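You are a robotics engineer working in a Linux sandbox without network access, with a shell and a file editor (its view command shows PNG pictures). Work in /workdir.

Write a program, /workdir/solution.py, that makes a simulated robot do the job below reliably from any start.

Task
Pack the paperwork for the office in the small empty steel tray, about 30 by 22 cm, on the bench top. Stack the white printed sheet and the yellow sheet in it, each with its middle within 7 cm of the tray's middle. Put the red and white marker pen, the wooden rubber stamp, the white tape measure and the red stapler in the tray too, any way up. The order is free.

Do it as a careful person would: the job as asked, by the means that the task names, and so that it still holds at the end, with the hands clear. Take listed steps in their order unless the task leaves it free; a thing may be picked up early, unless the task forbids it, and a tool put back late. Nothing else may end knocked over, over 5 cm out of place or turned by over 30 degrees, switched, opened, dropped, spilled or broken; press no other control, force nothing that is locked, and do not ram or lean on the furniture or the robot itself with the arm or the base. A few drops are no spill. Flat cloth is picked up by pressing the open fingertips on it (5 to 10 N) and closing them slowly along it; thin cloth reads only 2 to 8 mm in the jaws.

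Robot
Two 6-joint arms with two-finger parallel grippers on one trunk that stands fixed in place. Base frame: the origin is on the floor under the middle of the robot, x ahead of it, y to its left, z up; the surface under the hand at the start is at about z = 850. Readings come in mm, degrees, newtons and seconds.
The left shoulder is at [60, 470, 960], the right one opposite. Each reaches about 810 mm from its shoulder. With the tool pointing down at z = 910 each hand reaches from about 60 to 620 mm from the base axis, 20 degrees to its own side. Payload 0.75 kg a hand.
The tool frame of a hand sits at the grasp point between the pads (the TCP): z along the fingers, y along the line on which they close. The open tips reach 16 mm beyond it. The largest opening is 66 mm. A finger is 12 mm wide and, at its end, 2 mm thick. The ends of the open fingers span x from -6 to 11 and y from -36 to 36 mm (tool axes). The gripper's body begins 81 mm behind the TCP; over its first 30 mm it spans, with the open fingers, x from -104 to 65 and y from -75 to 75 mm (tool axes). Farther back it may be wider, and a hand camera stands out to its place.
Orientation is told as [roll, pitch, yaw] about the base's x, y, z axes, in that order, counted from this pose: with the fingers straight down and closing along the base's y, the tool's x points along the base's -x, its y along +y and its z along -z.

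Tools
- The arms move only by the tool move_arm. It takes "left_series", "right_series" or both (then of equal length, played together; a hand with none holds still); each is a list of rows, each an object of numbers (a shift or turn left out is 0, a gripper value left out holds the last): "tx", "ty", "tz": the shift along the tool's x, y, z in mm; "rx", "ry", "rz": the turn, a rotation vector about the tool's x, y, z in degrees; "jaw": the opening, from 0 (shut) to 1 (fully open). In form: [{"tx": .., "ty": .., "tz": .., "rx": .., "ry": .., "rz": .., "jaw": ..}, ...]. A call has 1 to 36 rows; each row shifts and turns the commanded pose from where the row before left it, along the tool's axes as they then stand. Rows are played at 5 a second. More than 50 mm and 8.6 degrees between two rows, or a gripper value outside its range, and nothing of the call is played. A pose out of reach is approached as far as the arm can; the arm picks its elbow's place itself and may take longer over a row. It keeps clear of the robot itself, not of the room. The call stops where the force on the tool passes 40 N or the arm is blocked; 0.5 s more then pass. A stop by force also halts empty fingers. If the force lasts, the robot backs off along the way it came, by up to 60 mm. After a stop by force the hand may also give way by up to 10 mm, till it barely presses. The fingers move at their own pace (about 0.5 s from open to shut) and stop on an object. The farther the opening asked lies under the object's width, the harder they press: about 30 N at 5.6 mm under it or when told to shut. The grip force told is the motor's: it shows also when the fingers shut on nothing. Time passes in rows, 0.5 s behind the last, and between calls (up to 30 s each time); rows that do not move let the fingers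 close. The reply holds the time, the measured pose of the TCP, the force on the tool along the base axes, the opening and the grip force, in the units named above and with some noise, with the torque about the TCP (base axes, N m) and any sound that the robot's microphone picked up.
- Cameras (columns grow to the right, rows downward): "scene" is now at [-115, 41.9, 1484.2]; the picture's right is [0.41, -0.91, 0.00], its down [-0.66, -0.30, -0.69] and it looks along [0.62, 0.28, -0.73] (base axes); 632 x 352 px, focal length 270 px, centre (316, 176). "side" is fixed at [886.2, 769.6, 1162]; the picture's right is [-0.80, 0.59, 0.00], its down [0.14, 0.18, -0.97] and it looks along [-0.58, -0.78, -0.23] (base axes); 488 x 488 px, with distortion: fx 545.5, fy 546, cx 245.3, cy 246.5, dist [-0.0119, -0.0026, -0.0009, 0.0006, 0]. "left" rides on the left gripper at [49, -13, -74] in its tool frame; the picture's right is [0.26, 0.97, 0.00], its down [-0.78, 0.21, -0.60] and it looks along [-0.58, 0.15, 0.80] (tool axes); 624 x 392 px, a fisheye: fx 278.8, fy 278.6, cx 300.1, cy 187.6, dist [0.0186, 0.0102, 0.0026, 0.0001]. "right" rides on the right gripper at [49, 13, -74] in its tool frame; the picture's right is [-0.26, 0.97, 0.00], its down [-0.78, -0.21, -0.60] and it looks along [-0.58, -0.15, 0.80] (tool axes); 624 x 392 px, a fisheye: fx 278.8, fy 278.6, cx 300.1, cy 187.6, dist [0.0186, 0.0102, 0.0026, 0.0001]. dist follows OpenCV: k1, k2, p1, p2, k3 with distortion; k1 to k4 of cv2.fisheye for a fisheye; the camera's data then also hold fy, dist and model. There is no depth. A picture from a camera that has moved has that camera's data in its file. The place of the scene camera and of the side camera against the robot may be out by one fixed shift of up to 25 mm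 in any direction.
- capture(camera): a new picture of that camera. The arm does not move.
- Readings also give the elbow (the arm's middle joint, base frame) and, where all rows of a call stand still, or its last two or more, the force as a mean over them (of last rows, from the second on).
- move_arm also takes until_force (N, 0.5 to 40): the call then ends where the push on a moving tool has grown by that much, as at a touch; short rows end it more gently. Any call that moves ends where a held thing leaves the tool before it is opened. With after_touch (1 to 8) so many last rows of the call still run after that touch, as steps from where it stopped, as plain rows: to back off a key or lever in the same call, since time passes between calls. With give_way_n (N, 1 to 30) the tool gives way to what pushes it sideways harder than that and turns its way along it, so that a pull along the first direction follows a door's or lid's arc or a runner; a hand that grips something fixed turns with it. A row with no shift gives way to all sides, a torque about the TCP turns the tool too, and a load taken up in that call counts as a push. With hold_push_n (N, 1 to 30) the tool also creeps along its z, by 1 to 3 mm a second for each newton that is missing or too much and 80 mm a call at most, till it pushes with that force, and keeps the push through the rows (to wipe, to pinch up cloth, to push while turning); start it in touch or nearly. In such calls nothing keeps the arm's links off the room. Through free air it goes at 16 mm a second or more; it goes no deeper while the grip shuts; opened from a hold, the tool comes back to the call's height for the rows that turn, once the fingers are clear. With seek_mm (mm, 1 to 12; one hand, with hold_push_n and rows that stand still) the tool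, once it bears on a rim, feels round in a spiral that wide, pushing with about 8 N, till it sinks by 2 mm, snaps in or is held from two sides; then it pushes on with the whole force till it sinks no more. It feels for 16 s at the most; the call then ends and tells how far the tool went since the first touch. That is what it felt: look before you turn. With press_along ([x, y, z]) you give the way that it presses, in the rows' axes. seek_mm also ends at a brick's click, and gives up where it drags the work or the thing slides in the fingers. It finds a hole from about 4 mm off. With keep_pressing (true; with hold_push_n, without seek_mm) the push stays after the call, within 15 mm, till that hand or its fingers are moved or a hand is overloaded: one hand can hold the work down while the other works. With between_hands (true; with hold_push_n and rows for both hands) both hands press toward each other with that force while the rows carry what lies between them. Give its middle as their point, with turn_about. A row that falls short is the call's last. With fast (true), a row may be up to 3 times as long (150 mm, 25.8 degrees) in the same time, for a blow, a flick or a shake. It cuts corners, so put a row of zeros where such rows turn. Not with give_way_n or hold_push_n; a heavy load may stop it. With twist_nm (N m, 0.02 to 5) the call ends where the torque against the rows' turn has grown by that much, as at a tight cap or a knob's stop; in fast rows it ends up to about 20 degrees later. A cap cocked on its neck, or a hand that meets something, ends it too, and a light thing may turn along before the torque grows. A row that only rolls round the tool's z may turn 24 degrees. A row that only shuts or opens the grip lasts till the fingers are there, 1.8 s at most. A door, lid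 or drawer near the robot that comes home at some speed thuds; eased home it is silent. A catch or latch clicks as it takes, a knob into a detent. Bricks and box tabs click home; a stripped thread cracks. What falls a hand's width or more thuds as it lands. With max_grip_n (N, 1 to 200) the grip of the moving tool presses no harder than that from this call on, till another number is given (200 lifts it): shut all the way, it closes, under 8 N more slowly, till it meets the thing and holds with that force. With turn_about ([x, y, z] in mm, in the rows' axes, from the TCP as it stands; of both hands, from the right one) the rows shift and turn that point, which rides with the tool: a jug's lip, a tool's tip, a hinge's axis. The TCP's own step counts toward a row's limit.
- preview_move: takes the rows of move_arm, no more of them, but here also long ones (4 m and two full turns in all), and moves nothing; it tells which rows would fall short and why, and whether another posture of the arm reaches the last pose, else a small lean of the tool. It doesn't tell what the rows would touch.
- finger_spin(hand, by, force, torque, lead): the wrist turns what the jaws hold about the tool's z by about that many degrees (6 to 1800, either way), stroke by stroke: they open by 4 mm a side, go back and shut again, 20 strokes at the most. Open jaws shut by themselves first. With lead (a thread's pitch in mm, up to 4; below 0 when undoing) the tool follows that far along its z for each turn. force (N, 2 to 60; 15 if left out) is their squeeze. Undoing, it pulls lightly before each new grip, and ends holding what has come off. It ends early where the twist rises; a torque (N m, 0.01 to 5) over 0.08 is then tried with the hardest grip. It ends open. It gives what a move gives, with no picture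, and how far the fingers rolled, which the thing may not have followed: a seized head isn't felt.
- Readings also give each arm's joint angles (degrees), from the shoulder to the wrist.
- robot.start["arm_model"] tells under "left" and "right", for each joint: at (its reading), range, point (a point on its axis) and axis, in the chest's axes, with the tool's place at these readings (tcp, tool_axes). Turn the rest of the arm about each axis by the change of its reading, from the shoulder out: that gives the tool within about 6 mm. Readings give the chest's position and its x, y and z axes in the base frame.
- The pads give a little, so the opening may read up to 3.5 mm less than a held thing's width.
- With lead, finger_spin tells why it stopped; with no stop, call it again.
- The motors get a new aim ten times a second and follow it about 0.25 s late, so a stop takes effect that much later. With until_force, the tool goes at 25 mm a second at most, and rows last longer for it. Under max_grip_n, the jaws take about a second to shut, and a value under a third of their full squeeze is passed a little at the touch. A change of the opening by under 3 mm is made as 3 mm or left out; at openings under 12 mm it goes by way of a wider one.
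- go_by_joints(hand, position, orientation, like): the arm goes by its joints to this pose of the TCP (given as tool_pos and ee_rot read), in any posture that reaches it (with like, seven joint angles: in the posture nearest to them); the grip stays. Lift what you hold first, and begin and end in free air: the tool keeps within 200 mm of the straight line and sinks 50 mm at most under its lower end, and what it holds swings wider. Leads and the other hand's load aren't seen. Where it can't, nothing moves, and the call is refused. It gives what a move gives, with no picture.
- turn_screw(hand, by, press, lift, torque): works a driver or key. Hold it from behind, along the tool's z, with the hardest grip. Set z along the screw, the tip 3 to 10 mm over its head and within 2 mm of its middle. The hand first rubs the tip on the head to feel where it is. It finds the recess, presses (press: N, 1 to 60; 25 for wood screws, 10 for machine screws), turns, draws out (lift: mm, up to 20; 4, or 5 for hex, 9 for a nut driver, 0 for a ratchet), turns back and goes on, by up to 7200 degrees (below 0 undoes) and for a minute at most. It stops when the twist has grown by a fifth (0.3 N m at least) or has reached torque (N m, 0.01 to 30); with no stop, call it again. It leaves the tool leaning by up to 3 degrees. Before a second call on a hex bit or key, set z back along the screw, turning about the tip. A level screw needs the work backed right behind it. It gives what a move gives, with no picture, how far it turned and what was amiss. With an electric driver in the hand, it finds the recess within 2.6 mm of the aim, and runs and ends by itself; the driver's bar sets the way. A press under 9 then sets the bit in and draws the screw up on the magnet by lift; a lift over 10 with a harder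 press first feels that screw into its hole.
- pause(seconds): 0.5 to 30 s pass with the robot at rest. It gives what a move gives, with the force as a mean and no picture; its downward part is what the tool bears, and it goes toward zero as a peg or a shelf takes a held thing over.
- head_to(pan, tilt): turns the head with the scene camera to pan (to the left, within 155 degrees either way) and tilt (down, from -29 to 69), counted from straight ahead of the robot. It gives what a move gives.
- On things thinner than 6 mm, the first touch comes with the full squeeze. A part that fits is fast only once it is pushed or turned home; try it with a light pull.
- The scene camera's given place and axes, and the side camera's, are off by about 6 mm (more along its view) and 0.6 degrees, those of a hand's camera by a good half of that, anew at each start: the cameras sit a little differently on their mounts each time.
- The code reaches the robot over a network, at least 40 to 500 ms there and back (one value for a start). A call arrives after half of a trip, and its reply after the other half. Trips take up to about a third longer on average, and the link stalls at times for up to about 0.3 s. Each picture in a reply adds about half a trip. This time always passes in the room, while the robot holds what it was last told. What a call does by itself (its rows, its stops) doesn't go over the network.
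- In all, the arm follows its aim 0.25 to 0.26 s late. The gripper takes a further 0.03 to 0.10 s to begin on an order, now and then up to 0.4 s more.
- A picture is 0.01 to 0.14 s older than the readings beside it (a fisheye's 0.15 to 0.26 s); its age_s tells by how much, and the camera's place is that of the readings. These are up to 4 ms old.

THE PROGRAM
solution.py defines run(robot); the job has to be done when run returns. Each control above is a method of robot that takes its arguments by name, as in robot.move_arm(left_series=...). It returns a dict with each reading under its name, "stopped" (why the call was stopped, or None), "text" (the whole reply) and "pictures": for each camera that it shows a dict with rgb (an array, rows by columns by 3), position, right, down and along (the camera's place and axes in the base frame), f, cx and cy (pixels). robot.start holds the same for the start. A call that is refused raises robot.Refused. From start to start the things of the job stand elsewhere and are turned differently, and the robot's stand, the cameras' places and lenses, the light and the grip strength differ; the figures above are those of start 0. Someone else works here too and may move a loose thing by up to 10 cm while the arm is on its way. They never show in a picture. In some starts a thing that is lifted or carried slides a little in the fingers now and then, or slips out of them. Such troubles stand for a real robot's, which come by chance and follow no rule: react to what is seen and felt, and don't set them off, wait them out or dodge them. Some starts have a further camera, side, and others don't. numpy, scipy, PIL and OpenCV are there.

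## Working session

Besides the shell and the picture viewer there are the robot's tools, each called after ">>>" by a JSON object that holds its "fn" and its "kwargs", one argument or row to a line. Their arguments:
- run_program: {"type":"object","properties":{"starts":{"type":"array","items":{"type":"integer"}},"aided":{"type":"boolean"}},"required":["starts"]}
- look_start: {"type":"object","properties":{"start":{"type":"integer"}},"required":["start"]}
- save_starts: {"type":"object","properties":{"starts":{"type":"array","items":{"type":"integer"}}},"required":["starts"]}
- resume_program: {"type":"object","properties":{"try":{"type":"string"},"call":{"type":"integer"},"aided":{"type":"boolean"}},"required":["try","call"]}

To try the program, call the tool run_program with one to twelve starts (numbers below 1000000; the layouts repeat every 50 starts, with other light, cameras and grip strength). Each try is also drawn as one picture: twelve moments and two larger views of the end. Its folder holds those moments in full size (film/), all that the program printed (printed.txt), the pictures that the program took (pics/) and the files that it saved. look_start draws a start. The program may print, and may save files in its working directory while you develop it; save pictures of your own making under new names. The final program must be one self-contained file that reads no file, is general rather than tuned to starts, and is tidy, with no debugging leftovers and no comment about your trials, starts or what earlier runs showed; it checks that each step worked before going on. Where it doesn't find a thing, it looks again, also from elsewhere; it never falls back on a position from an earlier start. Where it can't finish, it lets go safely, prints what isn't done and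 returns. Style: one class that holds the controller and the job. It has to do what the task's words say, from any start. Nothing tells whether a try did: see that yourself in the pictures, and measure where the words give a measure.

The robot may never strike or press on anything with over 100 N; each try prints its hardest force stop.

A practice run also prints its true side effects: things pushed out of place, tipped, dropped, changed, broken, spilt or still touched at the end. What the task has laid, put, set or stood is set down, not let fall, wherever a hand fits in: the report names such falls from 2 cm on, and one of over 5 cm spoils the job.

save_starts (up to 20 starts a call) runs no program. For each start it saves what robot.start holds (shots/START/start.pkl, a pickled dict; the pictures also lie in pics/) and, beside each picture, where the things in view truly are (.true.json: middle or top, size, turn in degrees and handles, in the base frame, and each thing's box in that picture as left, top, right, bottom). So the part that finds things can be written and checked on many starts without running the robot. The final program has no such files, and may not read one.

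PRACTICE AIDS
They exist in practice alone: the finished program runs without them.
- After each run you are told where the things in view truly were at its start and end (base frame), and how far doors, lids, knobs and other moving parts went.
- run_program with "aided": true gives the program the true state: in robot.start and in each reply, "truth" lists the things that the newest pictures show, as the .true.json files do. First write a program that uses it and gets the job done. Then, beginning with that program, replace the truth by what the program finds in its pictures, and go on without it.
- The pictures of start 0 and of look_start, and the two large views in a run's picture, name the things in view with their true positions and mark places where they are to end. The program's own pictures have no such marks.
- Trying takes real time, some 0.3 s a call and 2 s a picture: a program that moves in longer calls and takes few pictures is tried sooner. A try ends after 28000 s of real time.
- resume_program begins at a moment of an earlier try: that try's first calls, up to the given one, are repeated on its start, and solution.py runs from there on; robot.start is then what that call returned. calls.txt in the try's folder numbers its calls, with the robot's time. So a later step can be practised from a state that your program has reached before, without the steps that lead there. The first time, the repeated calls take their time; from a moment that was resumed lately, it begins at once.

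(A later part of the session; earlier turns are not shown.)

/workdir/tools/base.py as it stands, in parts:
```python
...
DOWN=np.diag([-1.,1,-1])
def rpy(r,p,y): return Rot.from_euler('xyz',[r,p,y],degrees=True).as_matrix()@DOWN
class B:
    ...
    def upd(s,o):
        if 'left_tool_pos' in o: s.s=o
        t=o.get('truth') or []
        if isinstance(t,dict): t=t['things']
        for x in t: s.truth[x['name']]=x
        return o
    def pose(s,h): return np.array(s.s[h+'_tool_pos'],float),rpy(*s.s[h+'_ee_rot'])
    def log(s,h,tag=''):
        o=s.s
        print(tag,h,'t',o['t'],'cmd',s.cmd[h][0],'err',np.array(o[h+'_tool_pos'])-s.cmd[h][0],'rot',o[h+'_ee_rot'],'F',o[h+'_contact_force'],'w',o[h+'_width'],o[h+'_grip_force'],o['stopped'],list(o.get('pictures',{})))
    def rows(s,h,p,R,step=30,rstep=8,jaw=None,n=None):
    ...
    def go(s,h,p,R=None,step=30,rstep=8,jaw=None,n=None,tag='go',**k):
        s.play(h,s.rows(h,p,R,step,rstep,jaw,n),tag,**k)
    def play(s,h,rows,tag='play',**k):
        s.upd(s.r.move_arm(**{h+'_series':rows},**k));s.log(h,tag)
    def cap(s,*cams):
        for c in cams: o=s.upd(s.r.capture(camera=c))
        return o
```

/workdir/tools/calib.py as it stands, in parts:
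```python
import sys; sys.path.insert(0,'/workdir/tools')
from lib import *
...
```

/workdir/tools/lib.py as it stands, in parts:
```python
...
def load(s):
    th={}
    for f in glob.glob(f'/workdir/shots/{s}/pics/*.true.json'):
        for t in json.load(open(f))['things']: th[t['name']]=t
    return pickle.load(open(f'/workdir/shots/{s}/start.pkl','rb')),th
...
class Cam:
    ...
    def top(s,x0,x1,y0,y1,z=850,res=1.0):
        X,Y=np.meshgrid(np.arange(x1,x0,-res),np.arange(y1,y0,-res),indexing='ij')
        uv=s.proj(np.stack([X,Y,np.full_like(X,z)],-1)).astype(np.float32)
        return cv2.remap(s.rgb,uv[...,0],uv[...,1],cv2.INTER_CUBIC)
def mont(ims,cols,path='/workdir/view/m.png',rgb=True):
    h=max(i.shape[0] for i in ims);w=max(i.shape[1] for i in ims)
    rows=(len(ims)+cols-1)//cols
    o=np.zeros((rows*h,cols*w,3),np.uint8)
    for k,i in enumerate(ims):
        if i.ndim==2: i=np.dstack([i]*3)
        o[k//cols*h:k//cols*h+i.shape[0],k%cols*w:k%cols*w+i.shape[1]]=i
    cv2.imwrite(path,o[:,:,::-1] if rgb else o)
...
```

```bash
cd /workdir; ls runs/002_start1 runs/002_start1/*/; grep -v "^left_\|^chest\|^head" runs/002_start1/printed.txt | cut -c1-900 | head -70; head -20 runs/002_start1/calls.txt | cut -c1-200
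```

```text
runs/002_start1:
calls.txt
film
film.png
pics
printed.txt
solution.py

runs/002_start1/film/:
00_0s.png
01_5s.png
02_10s.png
03_10s.png
04_16s.png
05_21s.png
06_28s.png
07_31s.png
08_38s.png
09_38s.png
10_38s.png
11_38s.png

runs/002_start1/pics/:
000_left.json
000_left.png
000_right.json
000_right.png
000_scene.json
000_scene.png
000_side.json
000_side.png
007_right.json
007_right.png
008_side.json
008_side.png
024_right.json
024_right.png
025_side.json
025_side.png
029_right.json
029_right.png
030_side.json
030_side.png
032_right.json
032_right.png
033_side.json
033_side.png
035_right.json
035_right.png
036_side.json
036_side.png
037_scene.json
037_scene.png
042_right.json
042_right.png
043_side.json
043_side.png
044_scene.json
044_scene.png
['Refused', 'start']
play right t 0.8 cmd [ 285.5  -52.  1072.4] err [ 0.3 -0.1  0. ] rot [-0.9, 0.4, 0.1] F [6.0, 8.8, 6.4] w 66.1 0.1 None []
t: 0.8
right_tool_pos: [285.8, -52.1, 1072.4]
right_ee_rot: [-0.9, 0.4, 0.1]
right_contact_force: [6.0, 8.8, 6.4]
right_mean force: [4.5, 7.01, 5.18]
right_wrist_torque: [-0.18, 0.25, 0.04]
right_width: 66.1
right_grip_force: 0.1
right_joint angles: [61.6, 26.4, 0.0, 50.0, -0.1, 104.5, 61.5]
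right_elbow: [148.7, -305.1, 1201.8]
right joints allow a turn about the tool's z of: [110.0, -230.0]
{'stopped': None, 't': 0.8, 'left_tool_pos': [279.5, 217.3, 1157.4], 'left_ee_rot': [0.3, 0.5, -0.1], 'left_contact_force': [2.8, -3.4, 5.1], 'left_mean force': [2.03, -2.79, 3.98], 'left_wrist_torque': [0.34, 0.22, 0.02], 'left_width': 66.1, 'left_grip_force': 0.1, 'left_joint angles': [48.9, -1.4, 0.0, 72.7, 0.2, 109.2, 48.9], 'left_elbow': [93.8, 430.1, 1261.0], 'right_tool_pos': [285.8, -52.1, 1072.4], 'right_ee_rot': [-0.9, 0.4, 0.1], 'right_contact_force': [6.0, 8.8, 6.4], 'right_mean force': [4.5, 7.01, 5.18], 'right_wrist_torque': [-0.18, 0.25, 0.04], 'right_width': 66.1, 'right_grip_force': 0.1, 'right_joint angles': [61.6, 26.4, 0.0, 50.0, -0.1, 104.5, 61.5], 'right_elbow': [148.7, -305.1, 1201.8], "right joints allow a turn about the tool's z of": [110.0, -230.0], 'chest position': [0.1, -0.1, 959.8], 'chest axes': [[1.0, 0.0, 0.0], [0.0, 1.0, 0.0], [0.0, 0.0, 1.0]], 'head pan
play right t 1.6 cmd [ 285.5  -52.  1072.4] err [ 0.3 -0.1  0. ] rot [-0.9, 0.4, 0.1] F [6.4, 9.8, 6.7] w 66.1 0.0 None []
play right t 2.3 cmd [ 285.5  -52.  1072.4] err [ 0.3 -0.1  0. ] rot [-0.9, 0.4, 0.1] F [5.8, 9.8, 6.7] w 66.1 0.1 None []
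go right t 3.9 cmd [360. -40. 950.] err [-1.9  1.1  8.6] rot [0.8, -0.4, -4.9] F [3.0, 6.4, 5.9] w 66.1 0.0 None []
play right t 5.0 cmd [360. -40. 950.] err [-1.7  0.9  7.9] rot [0.8, -0.4, -4.9] F [4.0, 4.9, 6.7] w 66.1 0.1 None []
{'stopped': None, 'text': 'taken', 'taken': ''}
go right t 6.2 cmd [360. -40. 895.] err [-1.2  1.7  9.6] rot [0.8, -0.4, -4.9] F [2.6, 5.7, 6.4] w 66.1 0.1 None []
play right t 7.4 cmd [360. -40. 895.] err [-1.3  1.3  7.8] rot [0.7, -0.3, -4.9] F [-1.7, -1.3, 3.6] w 66.1 0.1 None []
play right t 8.7 cmd [360. -40. 890.] err [-1.   1.6  7.7] rot [0.7, -0.3, -4.9] F [-3.3, -2.6, 3.9] w 66.1 0.0 None []
play right t 10.1 cmd [360. -40. 886.] err [-0.6  2.6  8.7] rot [0.9, -0.4, -4.9] F [2.9, 5.9, 6.6] w 66.1 0.1 None []
play right t 11.5 cmd [360. -40. 882.] err [-0.8  2.2  7.3] rot [0.7, -0.3, -4.9] F [3.5, 6.4, 5.5] w 66.1 0.1 None []
play right t 12.8 cmd [360. -40. 878.] err [-0.6  2.6  9.5] rot [0.8, -0.4, -4.9] F [3.2, 5.7, 6.5] w 66.1 0.1 None []
play right t 14.2 cmd [360. -40. 874.] err [-0.2  2.5  7.9] rot [0.8, -0.4, -4.9] F [3.0, 6.4, 6.4] w 66.1 0.1 None []
play right t 15.6 cmd [360. -40. 870.] err [-0.4  2.5  9. ] rot [0.8, -0.4, -4.9] F [3.6, 5.2, 7.0] w 66.1 0.1 None []
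play right t 16.9 cmd [360. -40. 866.] err [-0.1  2.9  9.1] rot [0.9, -0.4, -4.9] F [3.0, 5.9, 6.0] w 66.1 0.0 None []
play right t 18.3 cmd [360. -40. 862.] err [0.  3.1 9.1] rot [0.9, -0.4, -4.9] F [3.0, 5.4, 5.5] w 66.1 0.0 None []
play right t 19.7 cmd [360. -40. 858.] err [ 0.5  3.6 11.1] rot [1.1, -0.5, -4.9] F [4.0, 7.1, 9.5] w 65.8 0.1 None []
play right t 21.0 cmd [360. -40. 854.] err [ 1.1  4.6 14.7] rot [1.4, -0.7, -4.9] F [7.3, 10.7, 13.8] w 65.5 0.0 None []
play right t 23.4 cmd [360. -40. 854.] err [ 1.1  4.6 14.7] rot [1.4, -0.7, -4.9] F [7.1, 10.9, 12.3] w 65.5 0.0 None []
t: 23.4
right_tool_pos: [361.1, -35.4, 868.7]
right_ee_rot: [1.4, -0.7, -4.9]
right_contact_force: [7.1, 10.9, 12.3]
right_mean force: [6.42, 10.01, 12.71]
right_wrist_torque: [0.08, 0.09, 0.06]
right_width: 65.5
right_grip_force: 0.0
right_joint angles: [55.2, 39.3, 0.0, 67.3, 0.1, 71.8, 60.0]
right_elbow: [195.0, -276.1, 1154.0]
right joints allow a turn about the tool's z of: [110.0, -230.0]
play right t 27.9 cmd [360. -40. 854.] err [ 1.5  7.3 14.2] rot [2.1, -0.9, -4.9] F [0.9, 1.9, 12.4] w 1.8 22.7 None []
t: 27.9
right_tool_pos: [361.5, -32.7, 868.2]
right_ee_rot: [2.1, -0.9, -4.9]
right_contact_force: [0.9, 1.9, 12.4]
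right_mean force: [3.47, 6.67, 11.22]
right_wrist_torque: [0.17, 0.02, 0.03]
right_width: 1.8
right_grip_force: 22.7
right_joint angles: [55.3, 39.3, 0.0, 67.5, 0.3, 71.0, 60.0]
right_elbow: [193.9, -276.0, 1154.0]
right joints allow a turn about the tool's z of: [110.0, -230.0]
{'name': 'cube test sheet', 'centre': [359.0, -49.0, 854.0], 'corners': [[440.0, 32.0, 859.0], [294.0, 44.0, 850.0], [275.0, -130.0, 861.0], [421.0, -149.0, 850.0]], 'top_z': 867.0, 'own_corners': [[440.0, 32.0, 859.0], [294.0, 44.0, 850.0], [275.0, -130.0, 861.0], [421.0, -149.0, 850.0]], 'lies_open': 0.88}
play right t 29.5 cmd [360. -40. 854.] err [-4.  -1.  25.2] rot [-1.1, 0.8, -4.8] F [-6.4, -9.0, -7.2] w 1.8 23.1 None []
{'name': 'cube test sheet', 'centre': [352.0, -57.0, 855.0], 'corners': [[436.0, 22.0, 850.0], [288.0, 33.0, 850.0], [264.0, -133.0, 850.0], [409.0, -160.0, 851.0]], 'top_z': 879.0, 'own_corners': [[436.0, 22.0, 850.0], [288.0, 33.0, 850.0], [264.0, -133.0, 850.0], [409.0, -160.0, 851.0]], 'lies_open': 0.87}
play right t 31.2 cmd [360. -40. 854.] err [ -1.4   0.4 120.3] rot [-1.5, 1.1, -4.9] F [-3.9, -5.5, -9.2] w 1.8 22.7 None []
{'name': 'cube test sheet', 'centre': [355.0, -49.0, 930.0], 'corners': [[438.0, 13.0, 918.0], [291.0, 19.0, 905.0], [271.0, -88.0, 877.0], [416.0, -116.0, 871.0]], 'top_z': 974.0, 'own_corners': [[438.0, 13.0, 918.0], [291.0, 19.0, 905.0], [271.0, -88.0, 877.0], [416.0, -116.0, 871.0]], 'lies_open': 0.59}
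play right t 33.3 cmd [360. -40. 854.] err [-0.1  2.7 25.7] rot [0.7, -0.2, -4.9] F [2.7, 5.8, 4.8] w 1.8 23.2 None []
play right t 36.2 cmd [360. -40. 854.] err [-0.3  2.3 23.4] rot [0.7, -0.2, -4.9] F [3.5, 5.9, 4.9] w 66.1 0.0 None []
play right t 38.0 cmd [360. -40. 854.] err [ -1.2   0.8 123.6] rot [-1.1, 0.8, -4.8] F [-5.6, -7.6, -10.2] w 66.1 0.1 None []
{'name': 'cube test sheet', 'centre': [357.0, -56.0, 852.0], 'corners': [[441.0, 30.0, 850.0], [293.0, 43.0, 850.0], [271.0, -141.0, 850.0], [418.0, -160.0, 850.0]], 'top_z': 867.0, 'own_corners': [[441.0, 30.0, 850.0], [293.0, 43.0, 850.0], [271.0, -141.0, 850.0], [418.0, -160.0, 850.0]], 'lies_open': 0.93}
1 0.8 s move_arm
2 1.6 s move_arm
3 2.3 s move_arm
4 3.9 s move_arm
5 5.0 s move_arm
6 5.1 s capture
7 5.2 s capture
8 6.2 s move_arm
9 7.4 s move_arm
10 8.7 s move_arm
11 10.1 s move_arm
12 11.5 s move_arm
13 12.8 s move_arm
14 14.2 s move_arm
15 15.6 s move_arm
16 16.9 s move_arm
17 18.3 s move_arm
18 19.7 s move_arm
19 21.0 s move_arm
20 21.1 s capture
```

View /workdir/runs/002_start1/film.png

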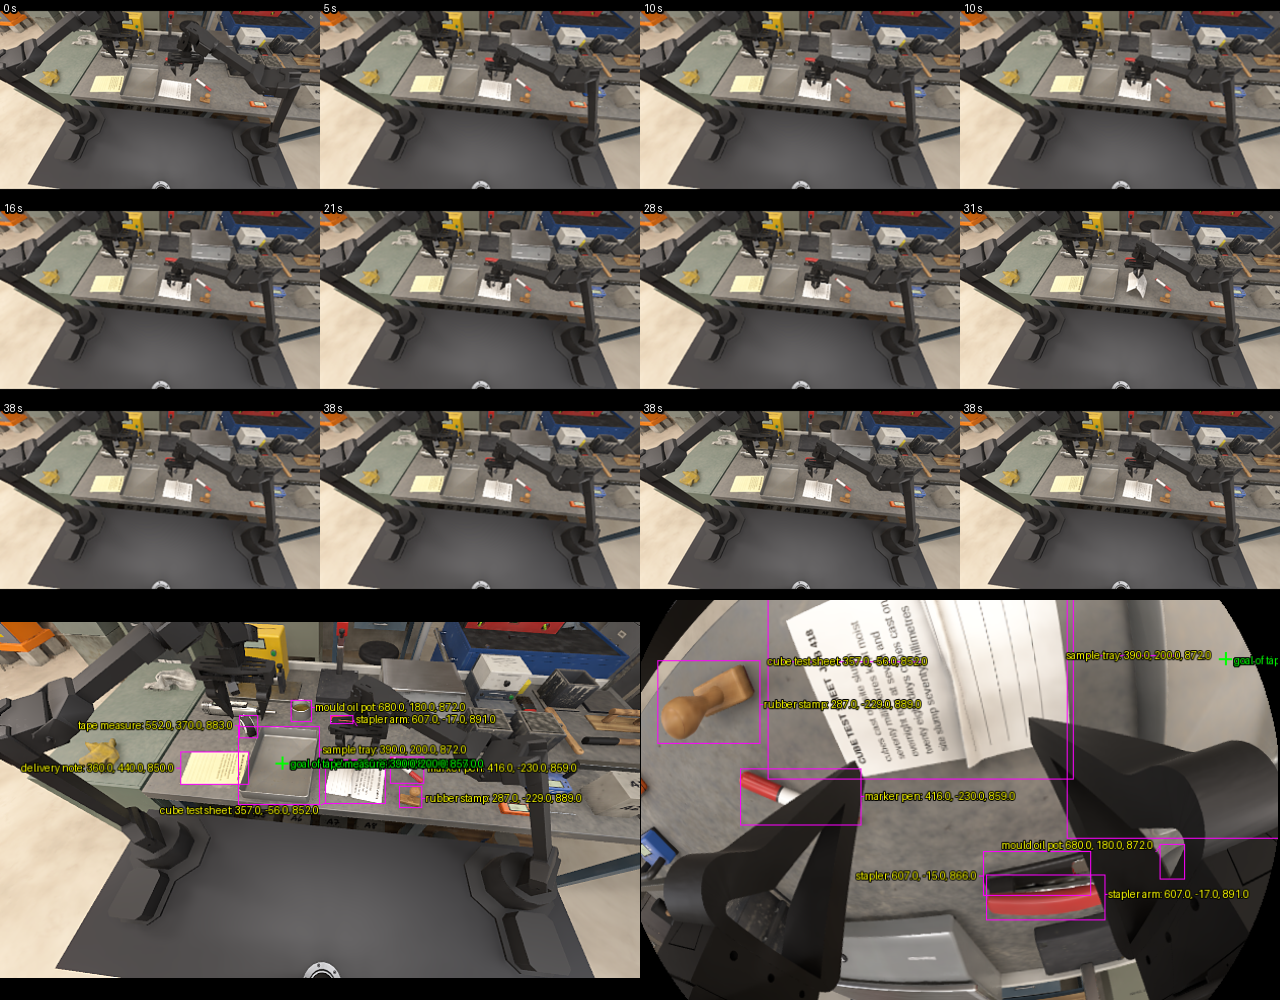

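```bash
cd /workdir; cat > tools/pm.py <<'E'
import sys; sys.path.insert(0,'/workdir/tools')
from lib import *
import os
cols=int(sys.argv[1]);sc=float(sys.argv[2]);ims=[]
for f in sys.argv[3:]:
    im=cv2.resize(cv2.imread(f),None,fx=sc,fy=sc,interpolation=cv2.INTER_AREA if sc<1 else cv2.INTER_CUBIC);cv2.putText(im,os.path.basename(f)[:-4],(3,14),0,0.5,(0,255,0),1);ims.append(im)
mont(ims,cols,rgb=False)
E
python3 tools/pm.py 4 0.75 runs/002_start1/pics/0{30,33,36,43}_side.png runs/002_start1/pics/0{24,29,35,42}_right.png; cat runs/002_start1/pics/024_right.json
```

```text
{"position": [311.9, -19.3, 943.1], "right": [0.3371, 0.9411, 0.0272], "down": [0.7459, -0.2845, 0.6023], "along": [0.5745, -0.1827, -0.7978], "f": 278.8, "cx": 300.1, "cy": 187.6, "fy": 278.6, "dist": [0.0186, 0.0102, 0.0026, 0.0001], "model": "fisheye", "age_s": 0.233}
```

View /workdir/view/m.png

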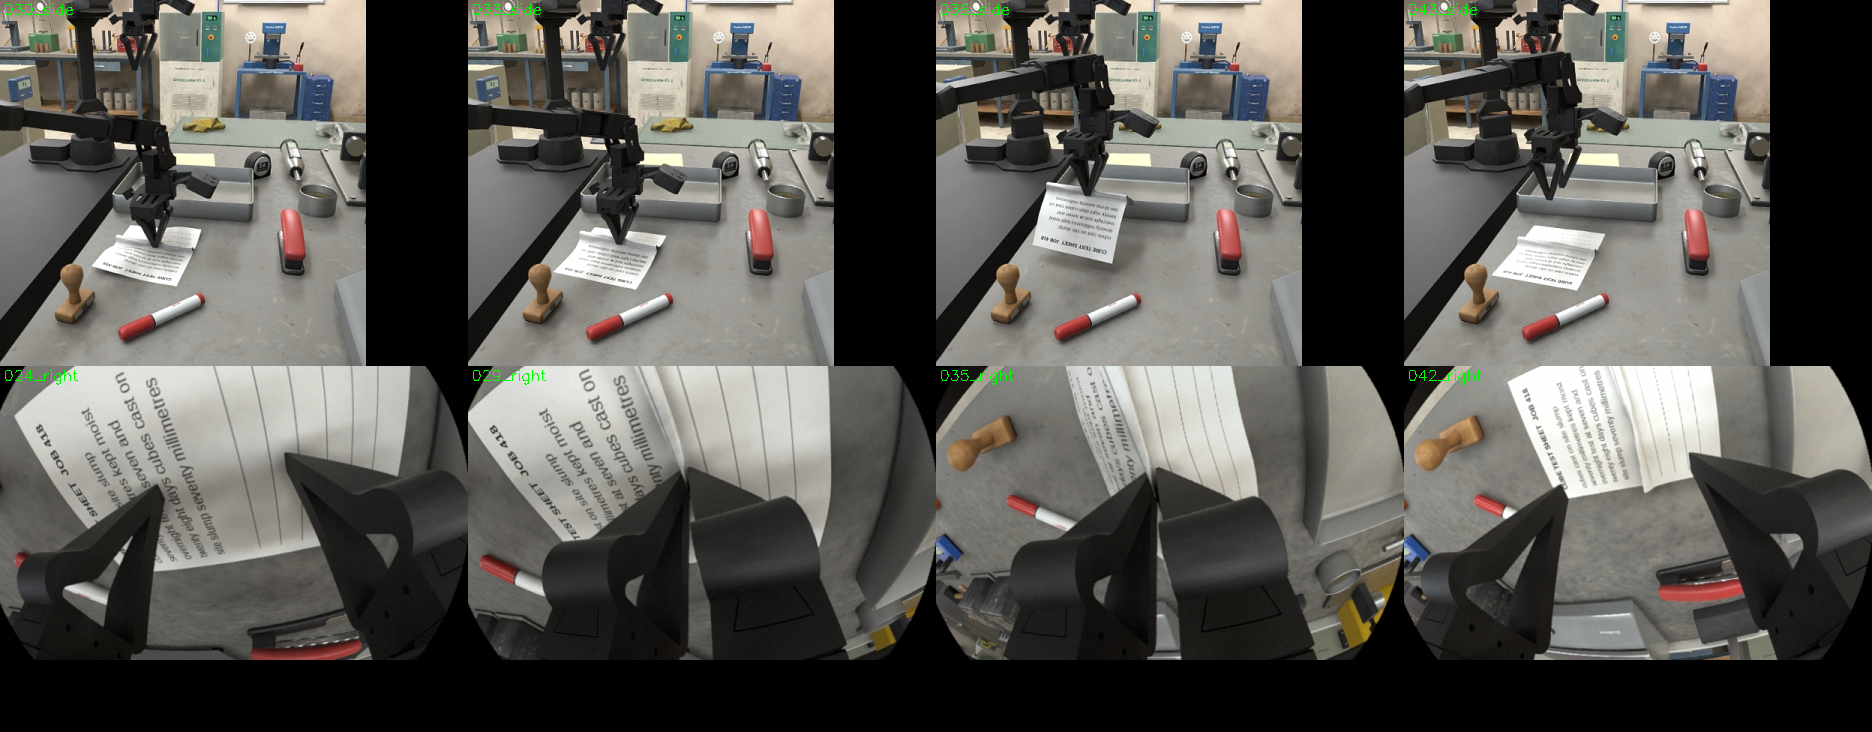

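```bash
cd /workdir; cat >> tools/base.py <<'E'
L1,L2,L3,BEND=305.85,300.0,199.75,np.radians(11.23)
def rz(a): return Rot.from_rotvec([0,0,a]).as_matrix()
def ry(a): return Rot.from_rotvec([0,a,0]).as_matrix()
def fk(h,q,full=False):
    sg=1 if h=='right' else -1
    q=np.radians(q);S=np.array([60,-470*sg,960.])
    A=rz(sg*q[0]);E=S+A@ry(q[1]+BEND)@[0,0,L1];F=A@ry(q[1]+q[2]);W=E+F@[0,0,L2]
    G=F@rz(sg*q[3]);R=G@ry(q[4])@rz(sg*q[5])
    if full: return W+R[:,2]*L3,R,[S,S,E,W,W,W],[sg*A[:,2],A[:,1],A[:,1],sg*F[:,2],G[:,1],sg*R[:,2]]
    return W+R[:,2]*L3,R
def ik(h,p,R):
    sg=1 if h=='right' else -1
    w=np.array(p)-R[:,2]*L3-[60,-470*sg,960.];d=np.linalg.norm(w)
    if d>603: return None
    az=np.arctan2(w[1],w[0]);e=np.arccos((d*d-L1*L1-L2*L2)/(2*L1*L2))
    a=np.arctan2(np.hypot(w[0],w[1]),w[2])-np.arctan2(L2*np.sin(e),L1+L2*np.cos(e))
    M=(rz(az)@ry(a+e)).T@R
    return np.degrees([sg*az,a-BEND,e+BEND,sg*np.arctan2(M[1,2],M[0,2]),np.arccos(M[2,2]),sg*np.arctan2(M[2,1],-M[2,0])])
def q6(o,h): return np.delete(np.array(o[h+'_joint angles'],float),2)
E
cat > /tmp/e.py <<'E'
def run(robot):
    b=B(robot);rng=np.random.default_rng(int(robot.start['left_tool_pos'][0]*10));log=[]
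    for h in('left','right'):
        print(fk(h,q6(b.s,h))[0]-b.pose(h)[0],ik(h,*b.pose(h))-q6(b.s,h))
    park={'left':[330,470,1100],'right':[330,-470,1100]}
    for h in park: b.go(h,park[h],rpy(0,0,0),step=40)
    b.upd(robot.head_to(pan=0,tilt=48));pics=[('scene',None,b.cap('scene')['pictures']['scene'])]
    for h in park:
        sg=1 if h=='left' else -1;n=0
        while n<26:
            p=np.array([rng.uniform(250,620),sg*rng.uniform(-50,400),rng.uniform(1010,1110)])
            az=np.arctan2(p[1]-sg*470,p[0]-60)
            R=rz(az)@Rot.from_euler('xy',[rng.uniform(-20,20),-rng.uniform(-15,40)],degrees=True).as_matrix()@rz(np.radians(rng.uniform(-100,100)))@DOWN
            q=ik(h,p,R)
            if q is None or q[4]>118 or q[4]<20: continue
            n+=1
            b.play(h,b.rows(h,p,R,step=40)+[{}]*2)
            log.append((h,p,R,{k:v for k,v in b.s.items() if k not in('pictures','truth')}))
            pics.append((h,log[-1],b.cap(h)['pictures'][h]))
        b.go(h,park[h],rpy(0,0,0),step=40)
    pickle.dump((pics,b.truth),open('data.pkl','wb'))
E
cat tools/base.py /tmp/e.py > solution.py
```

```text
(no output)
```

>>> {"fn": "run_program", "kwargs": {
  "starts": [5,7,11],
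  "aided": true
}}

```text
start 5: the program ran to its end; ended at 219 s after 110 calls; force stops 0; side effects: none; picture: runs/003_start5/film.png
truly, at the start (base frame, mm): cube test sheet middle [410.0, -90.0, 850.0], its own corners [[493.0, 8.0, 850.0], [345.0, 21.0, 850.0], [327.0, -188.0, 850.0], [475.0, -201.0, 850.0]], 100% lying open; sample tray middle [440.0, 150.0, 872.0], turned 0.0 degrees; delivery note middle [410.0, 390.0, 850.0], its own corners [[471.0, 503.0, 850.0], [324.0, 485.0, 850.0], [349.0, 277.0, 850.0], [496.0, 295.0, 850.0]], 100% lying open; marker pen middle [581.0, -308.0, 859.0], turned 13.0 degrees; rubber stamp middle [338.0, -262.0, 889.0], turned -70.0 degrees; stapler middle [678.0, -137.0, 866.0], turned -172.0 degrees; tape measure middle [749.0, 217.0, 883.0], turned 28.0 degrees; stapler arm middle [677.0, -137.0, 891.0], turned to -0.0 degrees (shut 0.0, open 9.0)
truly, at the end (base frame, mm): cube test sheet middle [410.0, -90.0, 850.0], its own corners [[493.0, 8.0, 850.0], [345.0, 21.0, 850.0], [327.0, -188.0, 850.0], [475.0, -201.0, 850.0]], 100% lying open; sample tray middle [440.0, 150.0, 872.0], turned 0.0 degrees; delivery note middle [410.0, 390.0, 850.0], its own corners [[471.0, 503.0, 850.0], [324.0, 485.0, 850.0], [349.0, 277.0, 850.0], [496.0, 295.0, 850.0]], 100% lying open; marker pen middle [581.0, -308.0, 859.0], turned 13.0 degrees; rubber stamp middle [338.0, -262.0, 889.0], turned -70.0 degrees; stapler middle [678.0, -137.0, 866.0], turned -172.0 degrees; tape measure middle [749.0, 217.0, 883.0], turned 28.0 degrees; probe thermometer middle [340.0, -670.0, 860.0], turned -90.0 degrees; cover meter middle [450.0, -731.0, 893.0], turned -90.0 degrees; mould of fresh concrete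 middle [640.0, -550.0, 906.0], turned -90.0 degrees; duster middle [415.0, 815.0, 863.0], its own corners [[476.0, 887.0, 852.0], [487.0, 812.0, 856.0], [332.0, 773.0, 851.0], [366.0, 868.0, 851.0]], 36% lying open; rebound hammer middle [700.0, 420.0, 877.0], turned -90.0 degrees; mould of fresh concrete middle [640.0, -720.0, 906.0], turned -90.0 degrees
truly, parts that move: stapler arm turns from 0 (shut) to 9 (open) degrees: -0 at the start, -0 to -0 on the way, -0 at the end; rebound hammer plunger slides from 0 (shut) to 60 (open) mm: -0 at the start, -0 to -0 on the way, -0 at the end; ultrasonic pulse tester sliding probe slides from 0 (shut) to 46 (open) mm: 0 at the start, 0 to 0 on the way, 0 at the end; ultrasonic pulse tester pulse button slides from 0 (shut) to 4 (open) mm: -0 at the start, -0 to -0 on the way, -0 at the end; ultrasonic pulse tester power switch turns from 0 (shut) to 60 (open) degrees: 0 at the start, 0 to 0 on the way, 0 at the end; bench scale tare button slides from 0 (shut) to 2 (open) mm: -0 at the start, -0 to -0 on the way, -0 at the end
] w 66.0 0.1 None []
play right t 149.7 cmd [ 303. -256. 1089.] err [ 2.   2.5 -2.9] rot [4.9, -12.0, 105.7] F [13.0, 10.7, 5.0] w 66.0 0.1 None []
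play right t 153.0 cmd [ 298.6   34.7 1040.2] err [ 0.3 -0.9  1.6] rot [-10.7, -17.9, 126.4] F [-10.9, -22.1, -9.2] w 66.0 0.1 None []
play right t 156.7 cmd [ 508.8 -238.1 1074.8] err [-0.9  2.5  3.1] rot [-12.4, 1.1, 61.4] F [-23.1, -13.7, -14.2] w 66.0 0.0 None []
play right t 161.1 cmd [ 450.2 -227.8 1082.2] err [ 3.2  0.2 -7.9] rot [24.5, -31.9, -36.0] F [13.3, 10.5, 5.3] w 66.0 0.1 None []
play right t 167.1 cmd [ 302.5 -258.  1014.3] err [1.1 2.1 6.4] rot [-1.3, 19.1, 126.1] F [2.0, -0.6, 4.8] w 66.0 0.0 None []
play right t 170.6 cmd [ 591.  -375.4 1016.9] err [-4.5  2.2 -0.2] rot [-33.8, -12.1, 101.9] F [-16.3, -1.6, -2.8] w 66.0 0.0 None []
play right t 175.8 cmd [ 314.3 -207.8 1069.8] err [ 1.   1.1 -2.7] rot [25.7, -9.9, -31.6] F [8.8, 8.7, 3.0] w 66.0 0.0 None []
play right t 180.1 cmd [ 422.3 -333.2 1056. ] err [-1.1  0.7  4.9] rot [-27.5, -15.3, 68.6] F [0.9, 3.2, 7.7] w 66.0 0.0 None []
play right t 184.7 cmd [ 455.9 -135.4 1017.7] err [-1.  -3.3  3.4] rot [17.8, 8.2, -28.9] F [-13.3, -9.6, -2.5] w 66.0 0.0 None []
play right t 187.6 cmd [ 342.8 -118.  1070.4] err [  0.8   0.9 -11.6] rot [9.2, -19.2, -48.3] F [1.0, -2.2, -8.1] w 66.0 0.1 None []
play right t 190.9 cmd [ 544.4 -314.  1014.3] err [-4.6 -0.3  1.6] rot [19.4, -4.8, -73.3] F [-7.0, -1.6, 0.2] w 66.0 0.0 None []
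play right t 195.4 cmd [ 495.3 -372.  1035.9] err [ 1.8  0.7 -8.1] rot [-6.6, -36.4, 29.6] F [15.2, 5.5, 1.7] w 66.0 0.1 None []
play right t 198.4 cmd [ 531.5 -151.1 1090.1] err [ 0.3 -3.7  1. ] rot [-9.4, -35.7, 15.3] F [-14.7, -14.1, -9.5] w 66.0 0.1 None []
play right t 201.2 cmd [ 589.2 -321.  1106.6] err [ 0.  -1.4 -4. ] rot [19.6, -26.6, -2.6] F [-15.8, -2.1, -11.0] w 66.0 0.1 None []
play right t 205.4 cmd [ 355.8   32.8 1018.7] err [ 1.5 -0.6  2.4] rot [-16.2, -8.4, 97.5] F [-13.4, -27.2, -10.7] w 66.0 0.1 None []
play right t 208.2 cmd [ 329.   -48.7 1067.1] err [  3.4   3.3 -16.4] rot [-1.1, -11.8, 131.4] F [5.9, 9.7, -2.5] w 66.0 0.1 None []
play right t 210.9 cmd [ 438.8 -122.9 1051.5] err [ 1.   1.9 -3. ] rot [-7.7, 12.2, 133.0] F [12.3, 15.0, 8.9] w 66.0 0.2 None []
play right t 216.9 cmd [ 320.4 -390.3 1010.4] err [ 0.4  2.4 -3.9] rot [-4.7, 1.4, -26.2] F [13.3, 5.7, 4.0] w 66.0 0.0 None []
go right t 219.1 cmd [ 330. -470. 1100.] err [-0.5  1.1 -5.9] rot [0.8, 0.7, -0.5] F [-1.1, 0.1, -9.1] w 66.0 0.3 None []

start 7: the program ran to its end; ended at 187 s after 110 calls; force stops 0; side effects: none; picture: runs/003_start7/film.png
truly, at the start (base frame, mm): cube test sheet middle [360.0, -90.0, 850.0], its own corners [[443.0, 8.0, 850.0], [295.0, 21.0, 850.0], [277.0, -188.0, 850.0], [425.0, -201.0, 850.0]], 100% lying open; sample tray middle [390.0, 150.0, 872.0], turned 0.0 degrees; delivery note middle [360.0, 390.0, 850.0], its own corners [[421.0, 503.0, 850.0], [274.0, 485.0, 850.0], [299.0, 277.0, 850.0], [446.0, 295.0, 850.0]], 100% lying open; marker pen middle [451.0, -326.0, 859.0], turned 125.0 degrees; rubber stamp middle [335.0, -269.0, 889.0], turned -64.0 degrees; stapler middle [591.0, -237.0, 866.0], turned 74.0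 degrees; tape measure middle [541.0, 350.0, 883.0], turned 75.0 degrees; stapler arm middle [591.0, -236.0, 891.0], turned to -0.0 degrees (shut 0.0, open 9.0); rebound hammer plunger middle [650.0, 268.0, 875.0], slid to -0.0 (shut 0.0, open 60.0); mould oil pot middle [680.0, 130.0, 872.0], turned -90.0 degrees
truly, at the end (base frame, mm): cube test sheet middle [360.0, -90.0, 850.0], its own corners [[443.0, 8.0, 850.0], [295.0, 21.0, 850.0], [277.0, -188.0, 850.0], [425.0, -201.0, 850.0]], 100% lying open; sample tray middle [390.0, 150.0, 872.0], turned 0.0 degrees; delivery note middle [360.0, 390.0, 850.0], its own corners [[421.0, 503.0, 850.0], [274.0, 485.0, 850.0], [299.0, 277.0, 850.0], [446.0, 295.0, 850.0]], 100% lying open; marker pen middle [451.0, -326.0, 859.0], turned 125.0 degrees; rubber stamp middle [335.0, -269.0, 889.0], turned -64.0 degrees; stapler middle [591.0, -237.0, 866.0], turned 74.0 degrees; tape measure middle [541.0, 350.0, 883.0], turned 75.0 degrees; probe thermometer middle [290.0, -670.0, 860.0], turned -90.0 degrees; mould of fresh concrete middle [590.0, -550.0, 906.0], turned -90.0 degrees; cover meter middle [400.0, -731.0, 893.0], turned -90.0 degrees; rebound hammer middle [650.0, 420.0, 877.0], turned -90.0 degrees; stapler arm middle [591.0, -236.0, 891.0], turned to -0.0 degrees (shut 0.0, open 9.0); bench scale tare button middle [694.0, -410.0, 914.0], slid to -0.0 (shut 0.0, open 2.0); mould of fresh concrete middle [590.0, -720.0, 906.0], turned -90.0 degrees; duster middle [365.0, 815.0, 863.0], its own corners [[426.0, 887.0, 852.0], [437.0, 812.0, 856.0], [282.0, 773.0, 851.0], [316.0, 868.0, 851.0]], 36% lying open; rebound hammer plunger middle [650.0, 268.0, 875.0], slid to -0.0 (shut 0.0, open 60.0)
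truly, parts that move: stapler arm turns from 0 (shut) to 9 (open) degrees: -0 at the start, -0 to -0 on the way, -0 at the end; rebound hammer plunger slides from 0 (shut) to 60 (open) mm: -0 at the start, -0 to -0 on the way, -0 at the end; bench scale tare button slides from 0 (shut) to 2 (open) mm: -0 at the start, -0 to -0 on the way, -0 at the end; ultrasonic pulse tester sliding probe slides from 0 (shut) to 46 (open) mm: 0 at the start, 0 to 0 on the way, 0 at the end; ultrasonic pulse tester pulse button slides from 0 (shut) to 4 (open) mm: -0 at the start, -0 to -0 on the way, -0 at the end; ultrasonic pulse tester power switch turns from 0 (shut) to 60 (open) degrees: 0 at the start, 0 to 0 on the way, 0 at the end; cube height gauge jaw slides from 0 (shut) to 80 (open) mm: 0.3 at the start, 0.3 to 0.3 on the way, 0.3 at the end
] w 66.0 0.0 None []
play right t 126.0 cmd [ 273.   -51.1 1065. ] err [ 0.1 -0.1  2.2] rot [-0.5, -20.5, 44.9] F [-6.5, -17.2, -9.9] w 66.0 0.1 None []
play right t 129.1 cmd [ 277.9 -294.6 1088.1] err [3.7 0.8 0. ] rot [24.9, -7.6, -21.5] F [9.6, 8.3, 6.1] w 66.0 0.0 None []
play right t 132.3 cmd [ 548.1 -242.7 1056.2] err [-0.3  1.3  2.2] rot [4.9, -6.3, 43.0] F [-28.1, -10.6, -13.3] w 66.0 0.2 None []
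play right t 135.7 cmd [ 474.7 -101.  1105. ] err [  1.9   2.6 -14.3] rot [30.3, -16.0, -32.0] F [17.7, 18.0, 9.8] w 66.0 0.0 None []
play right t 138.2 cmd [ 352.  -268.8 1055.2] err [-0.7  0.5 -3.8] rot [22.5, -10.8, 10.9] F [14.3, 7.7, 3.6] w 66.0 0.0 None []
play right t 141.5 cmd [ 344.4 -188.9 1010.2] err [ 0.4 -0.7  8.2] rot [-17.0, -27.4, 91.5] F [1.7, 1.3, 8.2] w 66.0 0.0 None []
play right t 145.9 cmd [ 391.  -323.6 1059.8] err [-1.9 -1.7  0.5] rot [11.8, -6.5, -25.8] F [-12.5, -4.5, -9.4] w 66.0 0.0 None []
play right t 148.1 cmd [ 357.7 -313.8 1081.8] err [ 4.  -1.  -2.3] rot [17.2, 13.3, -49.7] F [14.1, 6.4, 5.2] w 66.0 0.2 None []
play right t 150.2 cmd [ 338.5 -157.7 1060.5] err [-1.7 -3.3  1.6] rot [26.2, 6.3, -24.0] F [-10.3, -11.0, -6.1] w 66.0 0.1 None []
play right t 153.5 cmd [ 590.8 -375.6 1098.3] err [-3.4 -0.5 -2.3] rot [-10.8, -24.6, 41.1] F [-21.7, -2.7, -8.9] w 66.0 0.0 None []
play right t 157.2 cmd [ 375.2   20.1 1051.8] err [-2.4 -1.9  1. ] rot [-40.8, -2.2, 120.2] F [-9.1, -20.2, -7.6] w 66.0 0.1 None []
play right t 159.2 cmd [ 278.5  -85.1 1101.7] err [ 0.1  2.4 -5.8] rot [-28.4, -28.0, 121.0] F [8.4, 14.6, 5.0] w 66.0 0.1 None []
play right t 163.4 cmd [ 391.9 -367.5 1079.9] err [-3.4  0.8 -0.2] rot [5.4, 10.5, 13.4] F [-16.3, -3.3, -10.4] w 66.0 0.2 None []
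play right t 166.2 cmd [ 599.7 -281.  1063.1] err [-4.4  0.1 -3.5] rot [-20.6, -18.3, 65.7] F [-21.6, -7.9, -8.9] w 66.0 0.0 None []
play right t 169.6 cmd [ 252.1 -381.  1049.2] err [ 3.4 -0.2  1.7] rot [6.8, 10.2, 124.7] F [12.3, 6.3, 4.3] w 66.0 0.0 None []
play right t 173.3 cmd [ 568.9  -73.7 1039.9] err [-2.3 -2.   2.1] rot [-36.8, -8.4, 131.1] F [-23.7, -17.1, -9.6] w 66.0 0.1 None []
play right t 178.6 cmd [ 319.2 -382.9 1077.8] err [ 4.2  0.3 -4.4] rot [5.6, 13.1, -19.1] F [15.2, 3.0, 5.6] w 66.0 0.0 None []
play right t 183.5 cmd [ 345.1  -32.8 1103.9] err [-2.5 -3.2  3.4] rot [-16.9, 0.6, 117.5] F [-11.5, -23.8, -14.9] w 66.0 0.2 None []
go right t 187.4 cmd [ 330. -470. 1100.] err [ 4.9  0.5 -3.7] rot [1.1, 0.1, 0.9] F [11.1, 0.8, 7.0] w 66.0 0.1 None []

start 11: the program ran to its end; ended at 181 s after 110 calls; force stops 0; side effects: none; picture: runs/003_start11/film.png
truly, at the start (base frame, mm): cube test sheet middle [410.0, -140.0, 850.0], its own corners [[493.0, -42.0, 850.0], [345.0, -29.0, 850.0], [327.0, -238.0, 850.0], [475.0, -251.0, 850.0]], 100% lying open; sample tray middle [399.0, 94.0, 872.0], turned -2.0 degrees; delivery note middle [410.0, 340.0, 850.0], its own corners [[471.0, 453.0, 850.0], [324.0, 435.0, 850.0], [349.0, 227.0, 850.0], [496.0, 245.0, 850.0]], 100% lying open; marker pen middle [544.0, -370.0, 859.0], turned 154.0 degrees; rubber stamp middle [388.0, -390.0, 889.0], turned 82.0 degrees; stapler middle [669.0, -159.0, 866.0], turned -158.0 degrees; tape measure middle [589.0, 193.0, 883.0], turned -98.0 degrees; stapler arm middle [668.0, -160.0, 891.0], turned to -0.0 degrees (shut 0.0, open 9.0); rebound hammer plunger middle [700.0, 218.0, 875.0], slid to -0.0 (shut 0.0, open 60.0); mould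 oil pot middle [730.0, 80.0, 872.0], turned -90.0 degrees
truly, at the end (base frame, mm): cube test sheet middle [410.0, -140.0, 850.0], its own corners [[493.0, -42.0, 850.0], [345.0, -29.0, 850.0], [327.0, -238.0, 850.0], [475.0, -251.0, 850.0]], 100% lying open; sample tray middle [399.0, 94.0, 872.0], turned -2.0 degrees; delivery note middle [410.0, 340.0, 850.0], its own corners [[471.0, 453.0, 850.0], [324.0, 435.0, 850.0], [349.0, 227.0, 850.0], [496.0, 245.0, 850.0]], 100% lying open; marker pen middle [544.0, -370.0, 859.0], turned 154.0 degrees; rubber stamp middle [388.0, -390.0, 889.0], turned 82.0 degrees; stapler middle [669.0, -159.0, 866.0], turned -158.0 degrees; tape measure middle [589.0, 193.0, 883.0], turned -98.0 degrees; probe thermometer middle [340.0, -720.0, 860.0], turned -90.0 degrees; duster middle [415.0, 765.0, 863.0], its own corners [[476.0, 837.0, 852.0], [487.0, 762.0, 856.0], [332.0, 723.0, 851.0], [366.0, 818.0, 851.0]], 36% lying open; mould of fresh concrete middle [640.0, -600.0, 906.0], turned -90.0 degrees; cover meter middle [450.0, -781.0, 893.0], turned -90.0 degrees; rebound hammer middle [700.0, 370.0, 877.0], turned -90.0 degrees
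truly, parts that move: stapler arm turns from 0 (shut) to 9 (open) degrees: -0 at the start, -0 to -0 on the way, -0 at the end; rebound hammer plunger slides from 0 (shut) to 60 (open) mm: -0 at the start, -0 to -0 on the way, -0 at the end; ultrasonic pulse tester sliding probe slides from 0 (shut) to 46 (open) mm: 0 at the start, 0 to 0 on the way, 0 at the end; ultrasonic pulse tester pulse button slides from 0 (shut) to 4 (open) mm: -0 at the start, -0 to -0 on the way, -0 at the end; ultrasonic pulse tester power switch turns from 0 (shut) to 60 (open) degrees: 0 at the start, 0 to 0 on the way, 0 at the end; bench scale tare button slides from 0 (shut) to 2 (open) mm: -0 at the start, -0 to -0 on the way, -0 at the end; cube height gauge jaw slides from 0 (shut) to 80 (open) mm: 0.3 at the start, 0.3 to 0.3 on the way, 0.3 at the end
1] w 66.0 0.0 None []
play right t 122.3 cmd [ 307.5 -337.  1096.5] err [ 1.3  1.8 -0.1] rot [18.8, -29.7, -40.4] F [9.3, 6.3, 4.9] w 66.0 0.0 None []
play right t 124.6 cmd [ 438.5 -232.1 1074. ] err [-2.2 -1.7  2.6] rot [15.7, -1.2, -56.4] F [-13.4, -8.5, -9.6] w 66.0 0.0 None []
play right t 129.2 cmd [ 517.3 -163.1 1021.9] err [ 0.2 -2.4  2.7] rot [-6.5, -11.9, 76.4] F [-20.8, -13.0, -9.2] w 66.0 0.0 None []
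play right t 133.9 cmd [ 559.7 -325.9 1038.4] err [  2.5   0.3 -14.1] rot [15.5, 3.1, -55.3] F [20.3, 5.3, 4.0] w 66.0 0.0 None []
play right t 137.0 cmd [ 363.  -114.5 1035. ] err [-0.9 -2.5  2.4] rot [-0.5, -8.5, 8.8] F [-11.6, -15.6, -7.1] w 66.0 0.1 None []
play right t 139.3 cmd [ 356.8 -189.7 1095.8] err [ 0.8  2.7 -6.6] rot [12.9, -18.0, -23.7] F [7.5, 9.8, 3.7] w 66.0 0.0 None []
play right t 143.7 cmd [ 460.4 -229.4 1029.1] err [-2.1 -0.3  3.1] rot [-2.4, -4.4, 105.5] F [-17.1, -9.6, -7.6] w 66.0 0.1 None []
play right t 146.2 cmd [ 307.5 -214.  1065.8] err [ 4.4  0.1 -4.2] rot [11.7, -1.1, 60.2] F [12.5, 10.0, 4.9] w 66.0 0.0 None []
play right t 148.5 cmd [ 454.  -286.4 1072. ] err [-1.4 -1.7  1.9] rot [16.9, -11.4, 84.0] F [-21.4, -5.8, -10.5] w 66.0 0.0 None []
play right t 152.1 cmd [ 277.4  -26.2 1048.9] err [ 0.2 -4.2  2.4] rot [29.8, -28.1, -12.8] F [-3.4, -15.7, -6.3] w 66.0 0.1 None []
play right t 155.2 cmd [ 583.  -196.7 1072.1] err [-1.8  0.1  2.5] rot [-2.0, -30.9, -3.5] F [-23.4, -15.7, -12.4] w 66.0 0.1 None []
play right t 157.9 cmd [ 433.7 -353.6 1084.1] err [ 1.8  0.4 -5.3] rot [32.4, -6.3, -47.7] F [13.8, 3.4, 5.7] w 66.0 0.1 None []
play right t 160.8 cmd [ 430.9 -100.5 1032.8] err [-1.7 -4.4  2.7] rot [14.4, -36.4, 8.1] F [-9.2, -11.8, -3.4] w 66.0 0.1 None []
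play right t 164.8 cmd [ 345.8 -119.9 1085.4] err [ 0.4 -1.5  3.4] rot [9.1, 3.8, 111.0] F [-2.1, -2.5, 0.4] w 66.0 0.0 None []
play right t 168.1 cmd [ 471.6 -340.  1027. ] err [ 1.3  1.7 -7.3] rot [-15.3, -17.5, 43.8] F [15.4, 6.1, 3.4] w 66.0 0.1 None []
play right t 171.4 cmd [ 283.5   -4.1 1037.1] err [ 0.7 -2.   2.9] rot [1.6, 2.7, 108.6] F [-13.2, -26.7, -11.2] w 66.0 0.1 None []
play right t 174.0 cmd [ 381.1 -103.3 1061.9] err [ 0.6  0.9 -8.2] rot [2.8, -37.9, 72.4] F [12.3, 10.3, 2.7] w 66.0 0.1 None []
play right t 176.7 cmd [ 313.2 -269.6 1090.7] err [ 1.9 -0.8 -0.1] rot [-33.8, -13.5, 120.0] F [9.7, 7.7, 4.9] w 66.0 0.0 None []
go right t 180.6 cmd [ 330. -470. 1100.] err [-2.4 -1.6 -0.5] rot [0.8, -0.4, 0.5] F [-10.0, 0.5, -9.3] w 66.0 0.1 None []
```

```bash
cd /workdir; ls runs runs/*5/
```

```text
runs:
002_start1
003_start11
003_start5
003_start7

runs/003_start5/:
calls.txt
data.pkl
film
film.png
pics
printed.txt
solution.py
```

```bash
cd /workdir; head -2 runs/003_start5/printed.txt; cat > /tmp/a.py <<'E'
import sys; sys.path.insert(0,'/workdir/tools')
from lib import *
from base import *
np.set_printoptions(precision=2)
for s in (5,7,11):
  pics,truth=pickle.load(open(f'runs/003_start{s}/data.pkl','rb'))
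  for h in('left','right'):
    L=[l for c,l,p in pics if c==h];E=[];D=[];prev=None
    for _,p,R,o in L:
        q=ik(h,p,R)
        if prev is not None:
            rv=Rot.from_matrix(R.T@prev[1]).as_rotvec()
            qb=ik(h,p+(prev[0]-p)*.15,R@Rot.from_rotvec(rv*.15).as_matrix())
            if qb is not None: E.append(q6(o,h)-q);D.append(q-qb)
        prev=p,R
    E=np.array(E);D=np.array(D)
    print(s,h)
    for nm,m in(('+',D>1),('-',D<-1)):
        print('  ',nm,np.array([E[m[:,j],j].mean() for j in range(6)]),np.array([E[m[:,j],j].std() for j in range(6)]))
pics,truth=pickle.load(open(f'runs/003_start5/data.pkl','rb'))
ims=[Cam(pics[i][2]).top(200,950,-550,600,res=1.85) for i in (0,1,2,3,4,5,28,29,30)]
mont(ims,3)
E
python3 /tmp/a.py
```

```text
[ 0.2 -0.1  0.5] [ 0.   0.   0.1 -0.  -0.   0.1]
[-0.2 -0.3  0.1] [-0.   0.1 -0.1  0.  -0.   0.1]
5 left
   + [-0.46 -0.34 -0.1   0.53 -0.19 -0.61] [0.34 0.36 0.08 0.43 0.31 0.39]
   - [-0.36  1.16  0.46  0.57  0.17 -0.33] [0.27 0.38 0.35 0.3  0.22 0.4 ]
5 right
   + [-0.11 -0.57 -0.19  0.33 -0.26 -0.27] [0.16 0.36 0.26 0.56 0.35 0.36]
   - [-0.05  0.9   0.6   0.3   0.04  0.05] [0.17 0.3  0.57 0.36 0.29 0.35]
7 left
   + [-0.44 -0.57 -0.07  0.49 -0.33 -0.86] [0.37 0.43 0.27 0.42 0.45 0.4 ]
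   - [-0.28  1.11  0.46  0.62  0.16 -0.2 ] [0.21 0.52 0.68 0.41 0.28 0.37]
7 right
   + [-0.22 -0.43 -0.36  0.45 -0.   -0.77] [0.32 0.35 0.37 0.28 0.25 0.33]
   - [-0.23  0.92  0.4   0.23  0.57 -0.12] [0.3  0.44 0.6  0.39 0.28 0.32]
11 left
   + [-0.17 -0.55 -0.52  0.19 -0.04 -0.28] [0.12 0.27 0.22 0.31 0.26 0.24]
   - [-0.23  1.32  0.16  0.54  0.61 -0.02] [0.2  0.45 0.5  0.33 0.3  0.27]
11 right
   + [-0.18 -0.59 -0.25  0.03 -0.1  -0.5 ] [0.18 0.22 0.1  0.57 0.24 0.29]
   - [-0.26  0.82  0.46  0.51  0.45 -0.12] [0.22 0.36 0.33 0.38 0.25 0.41]
```

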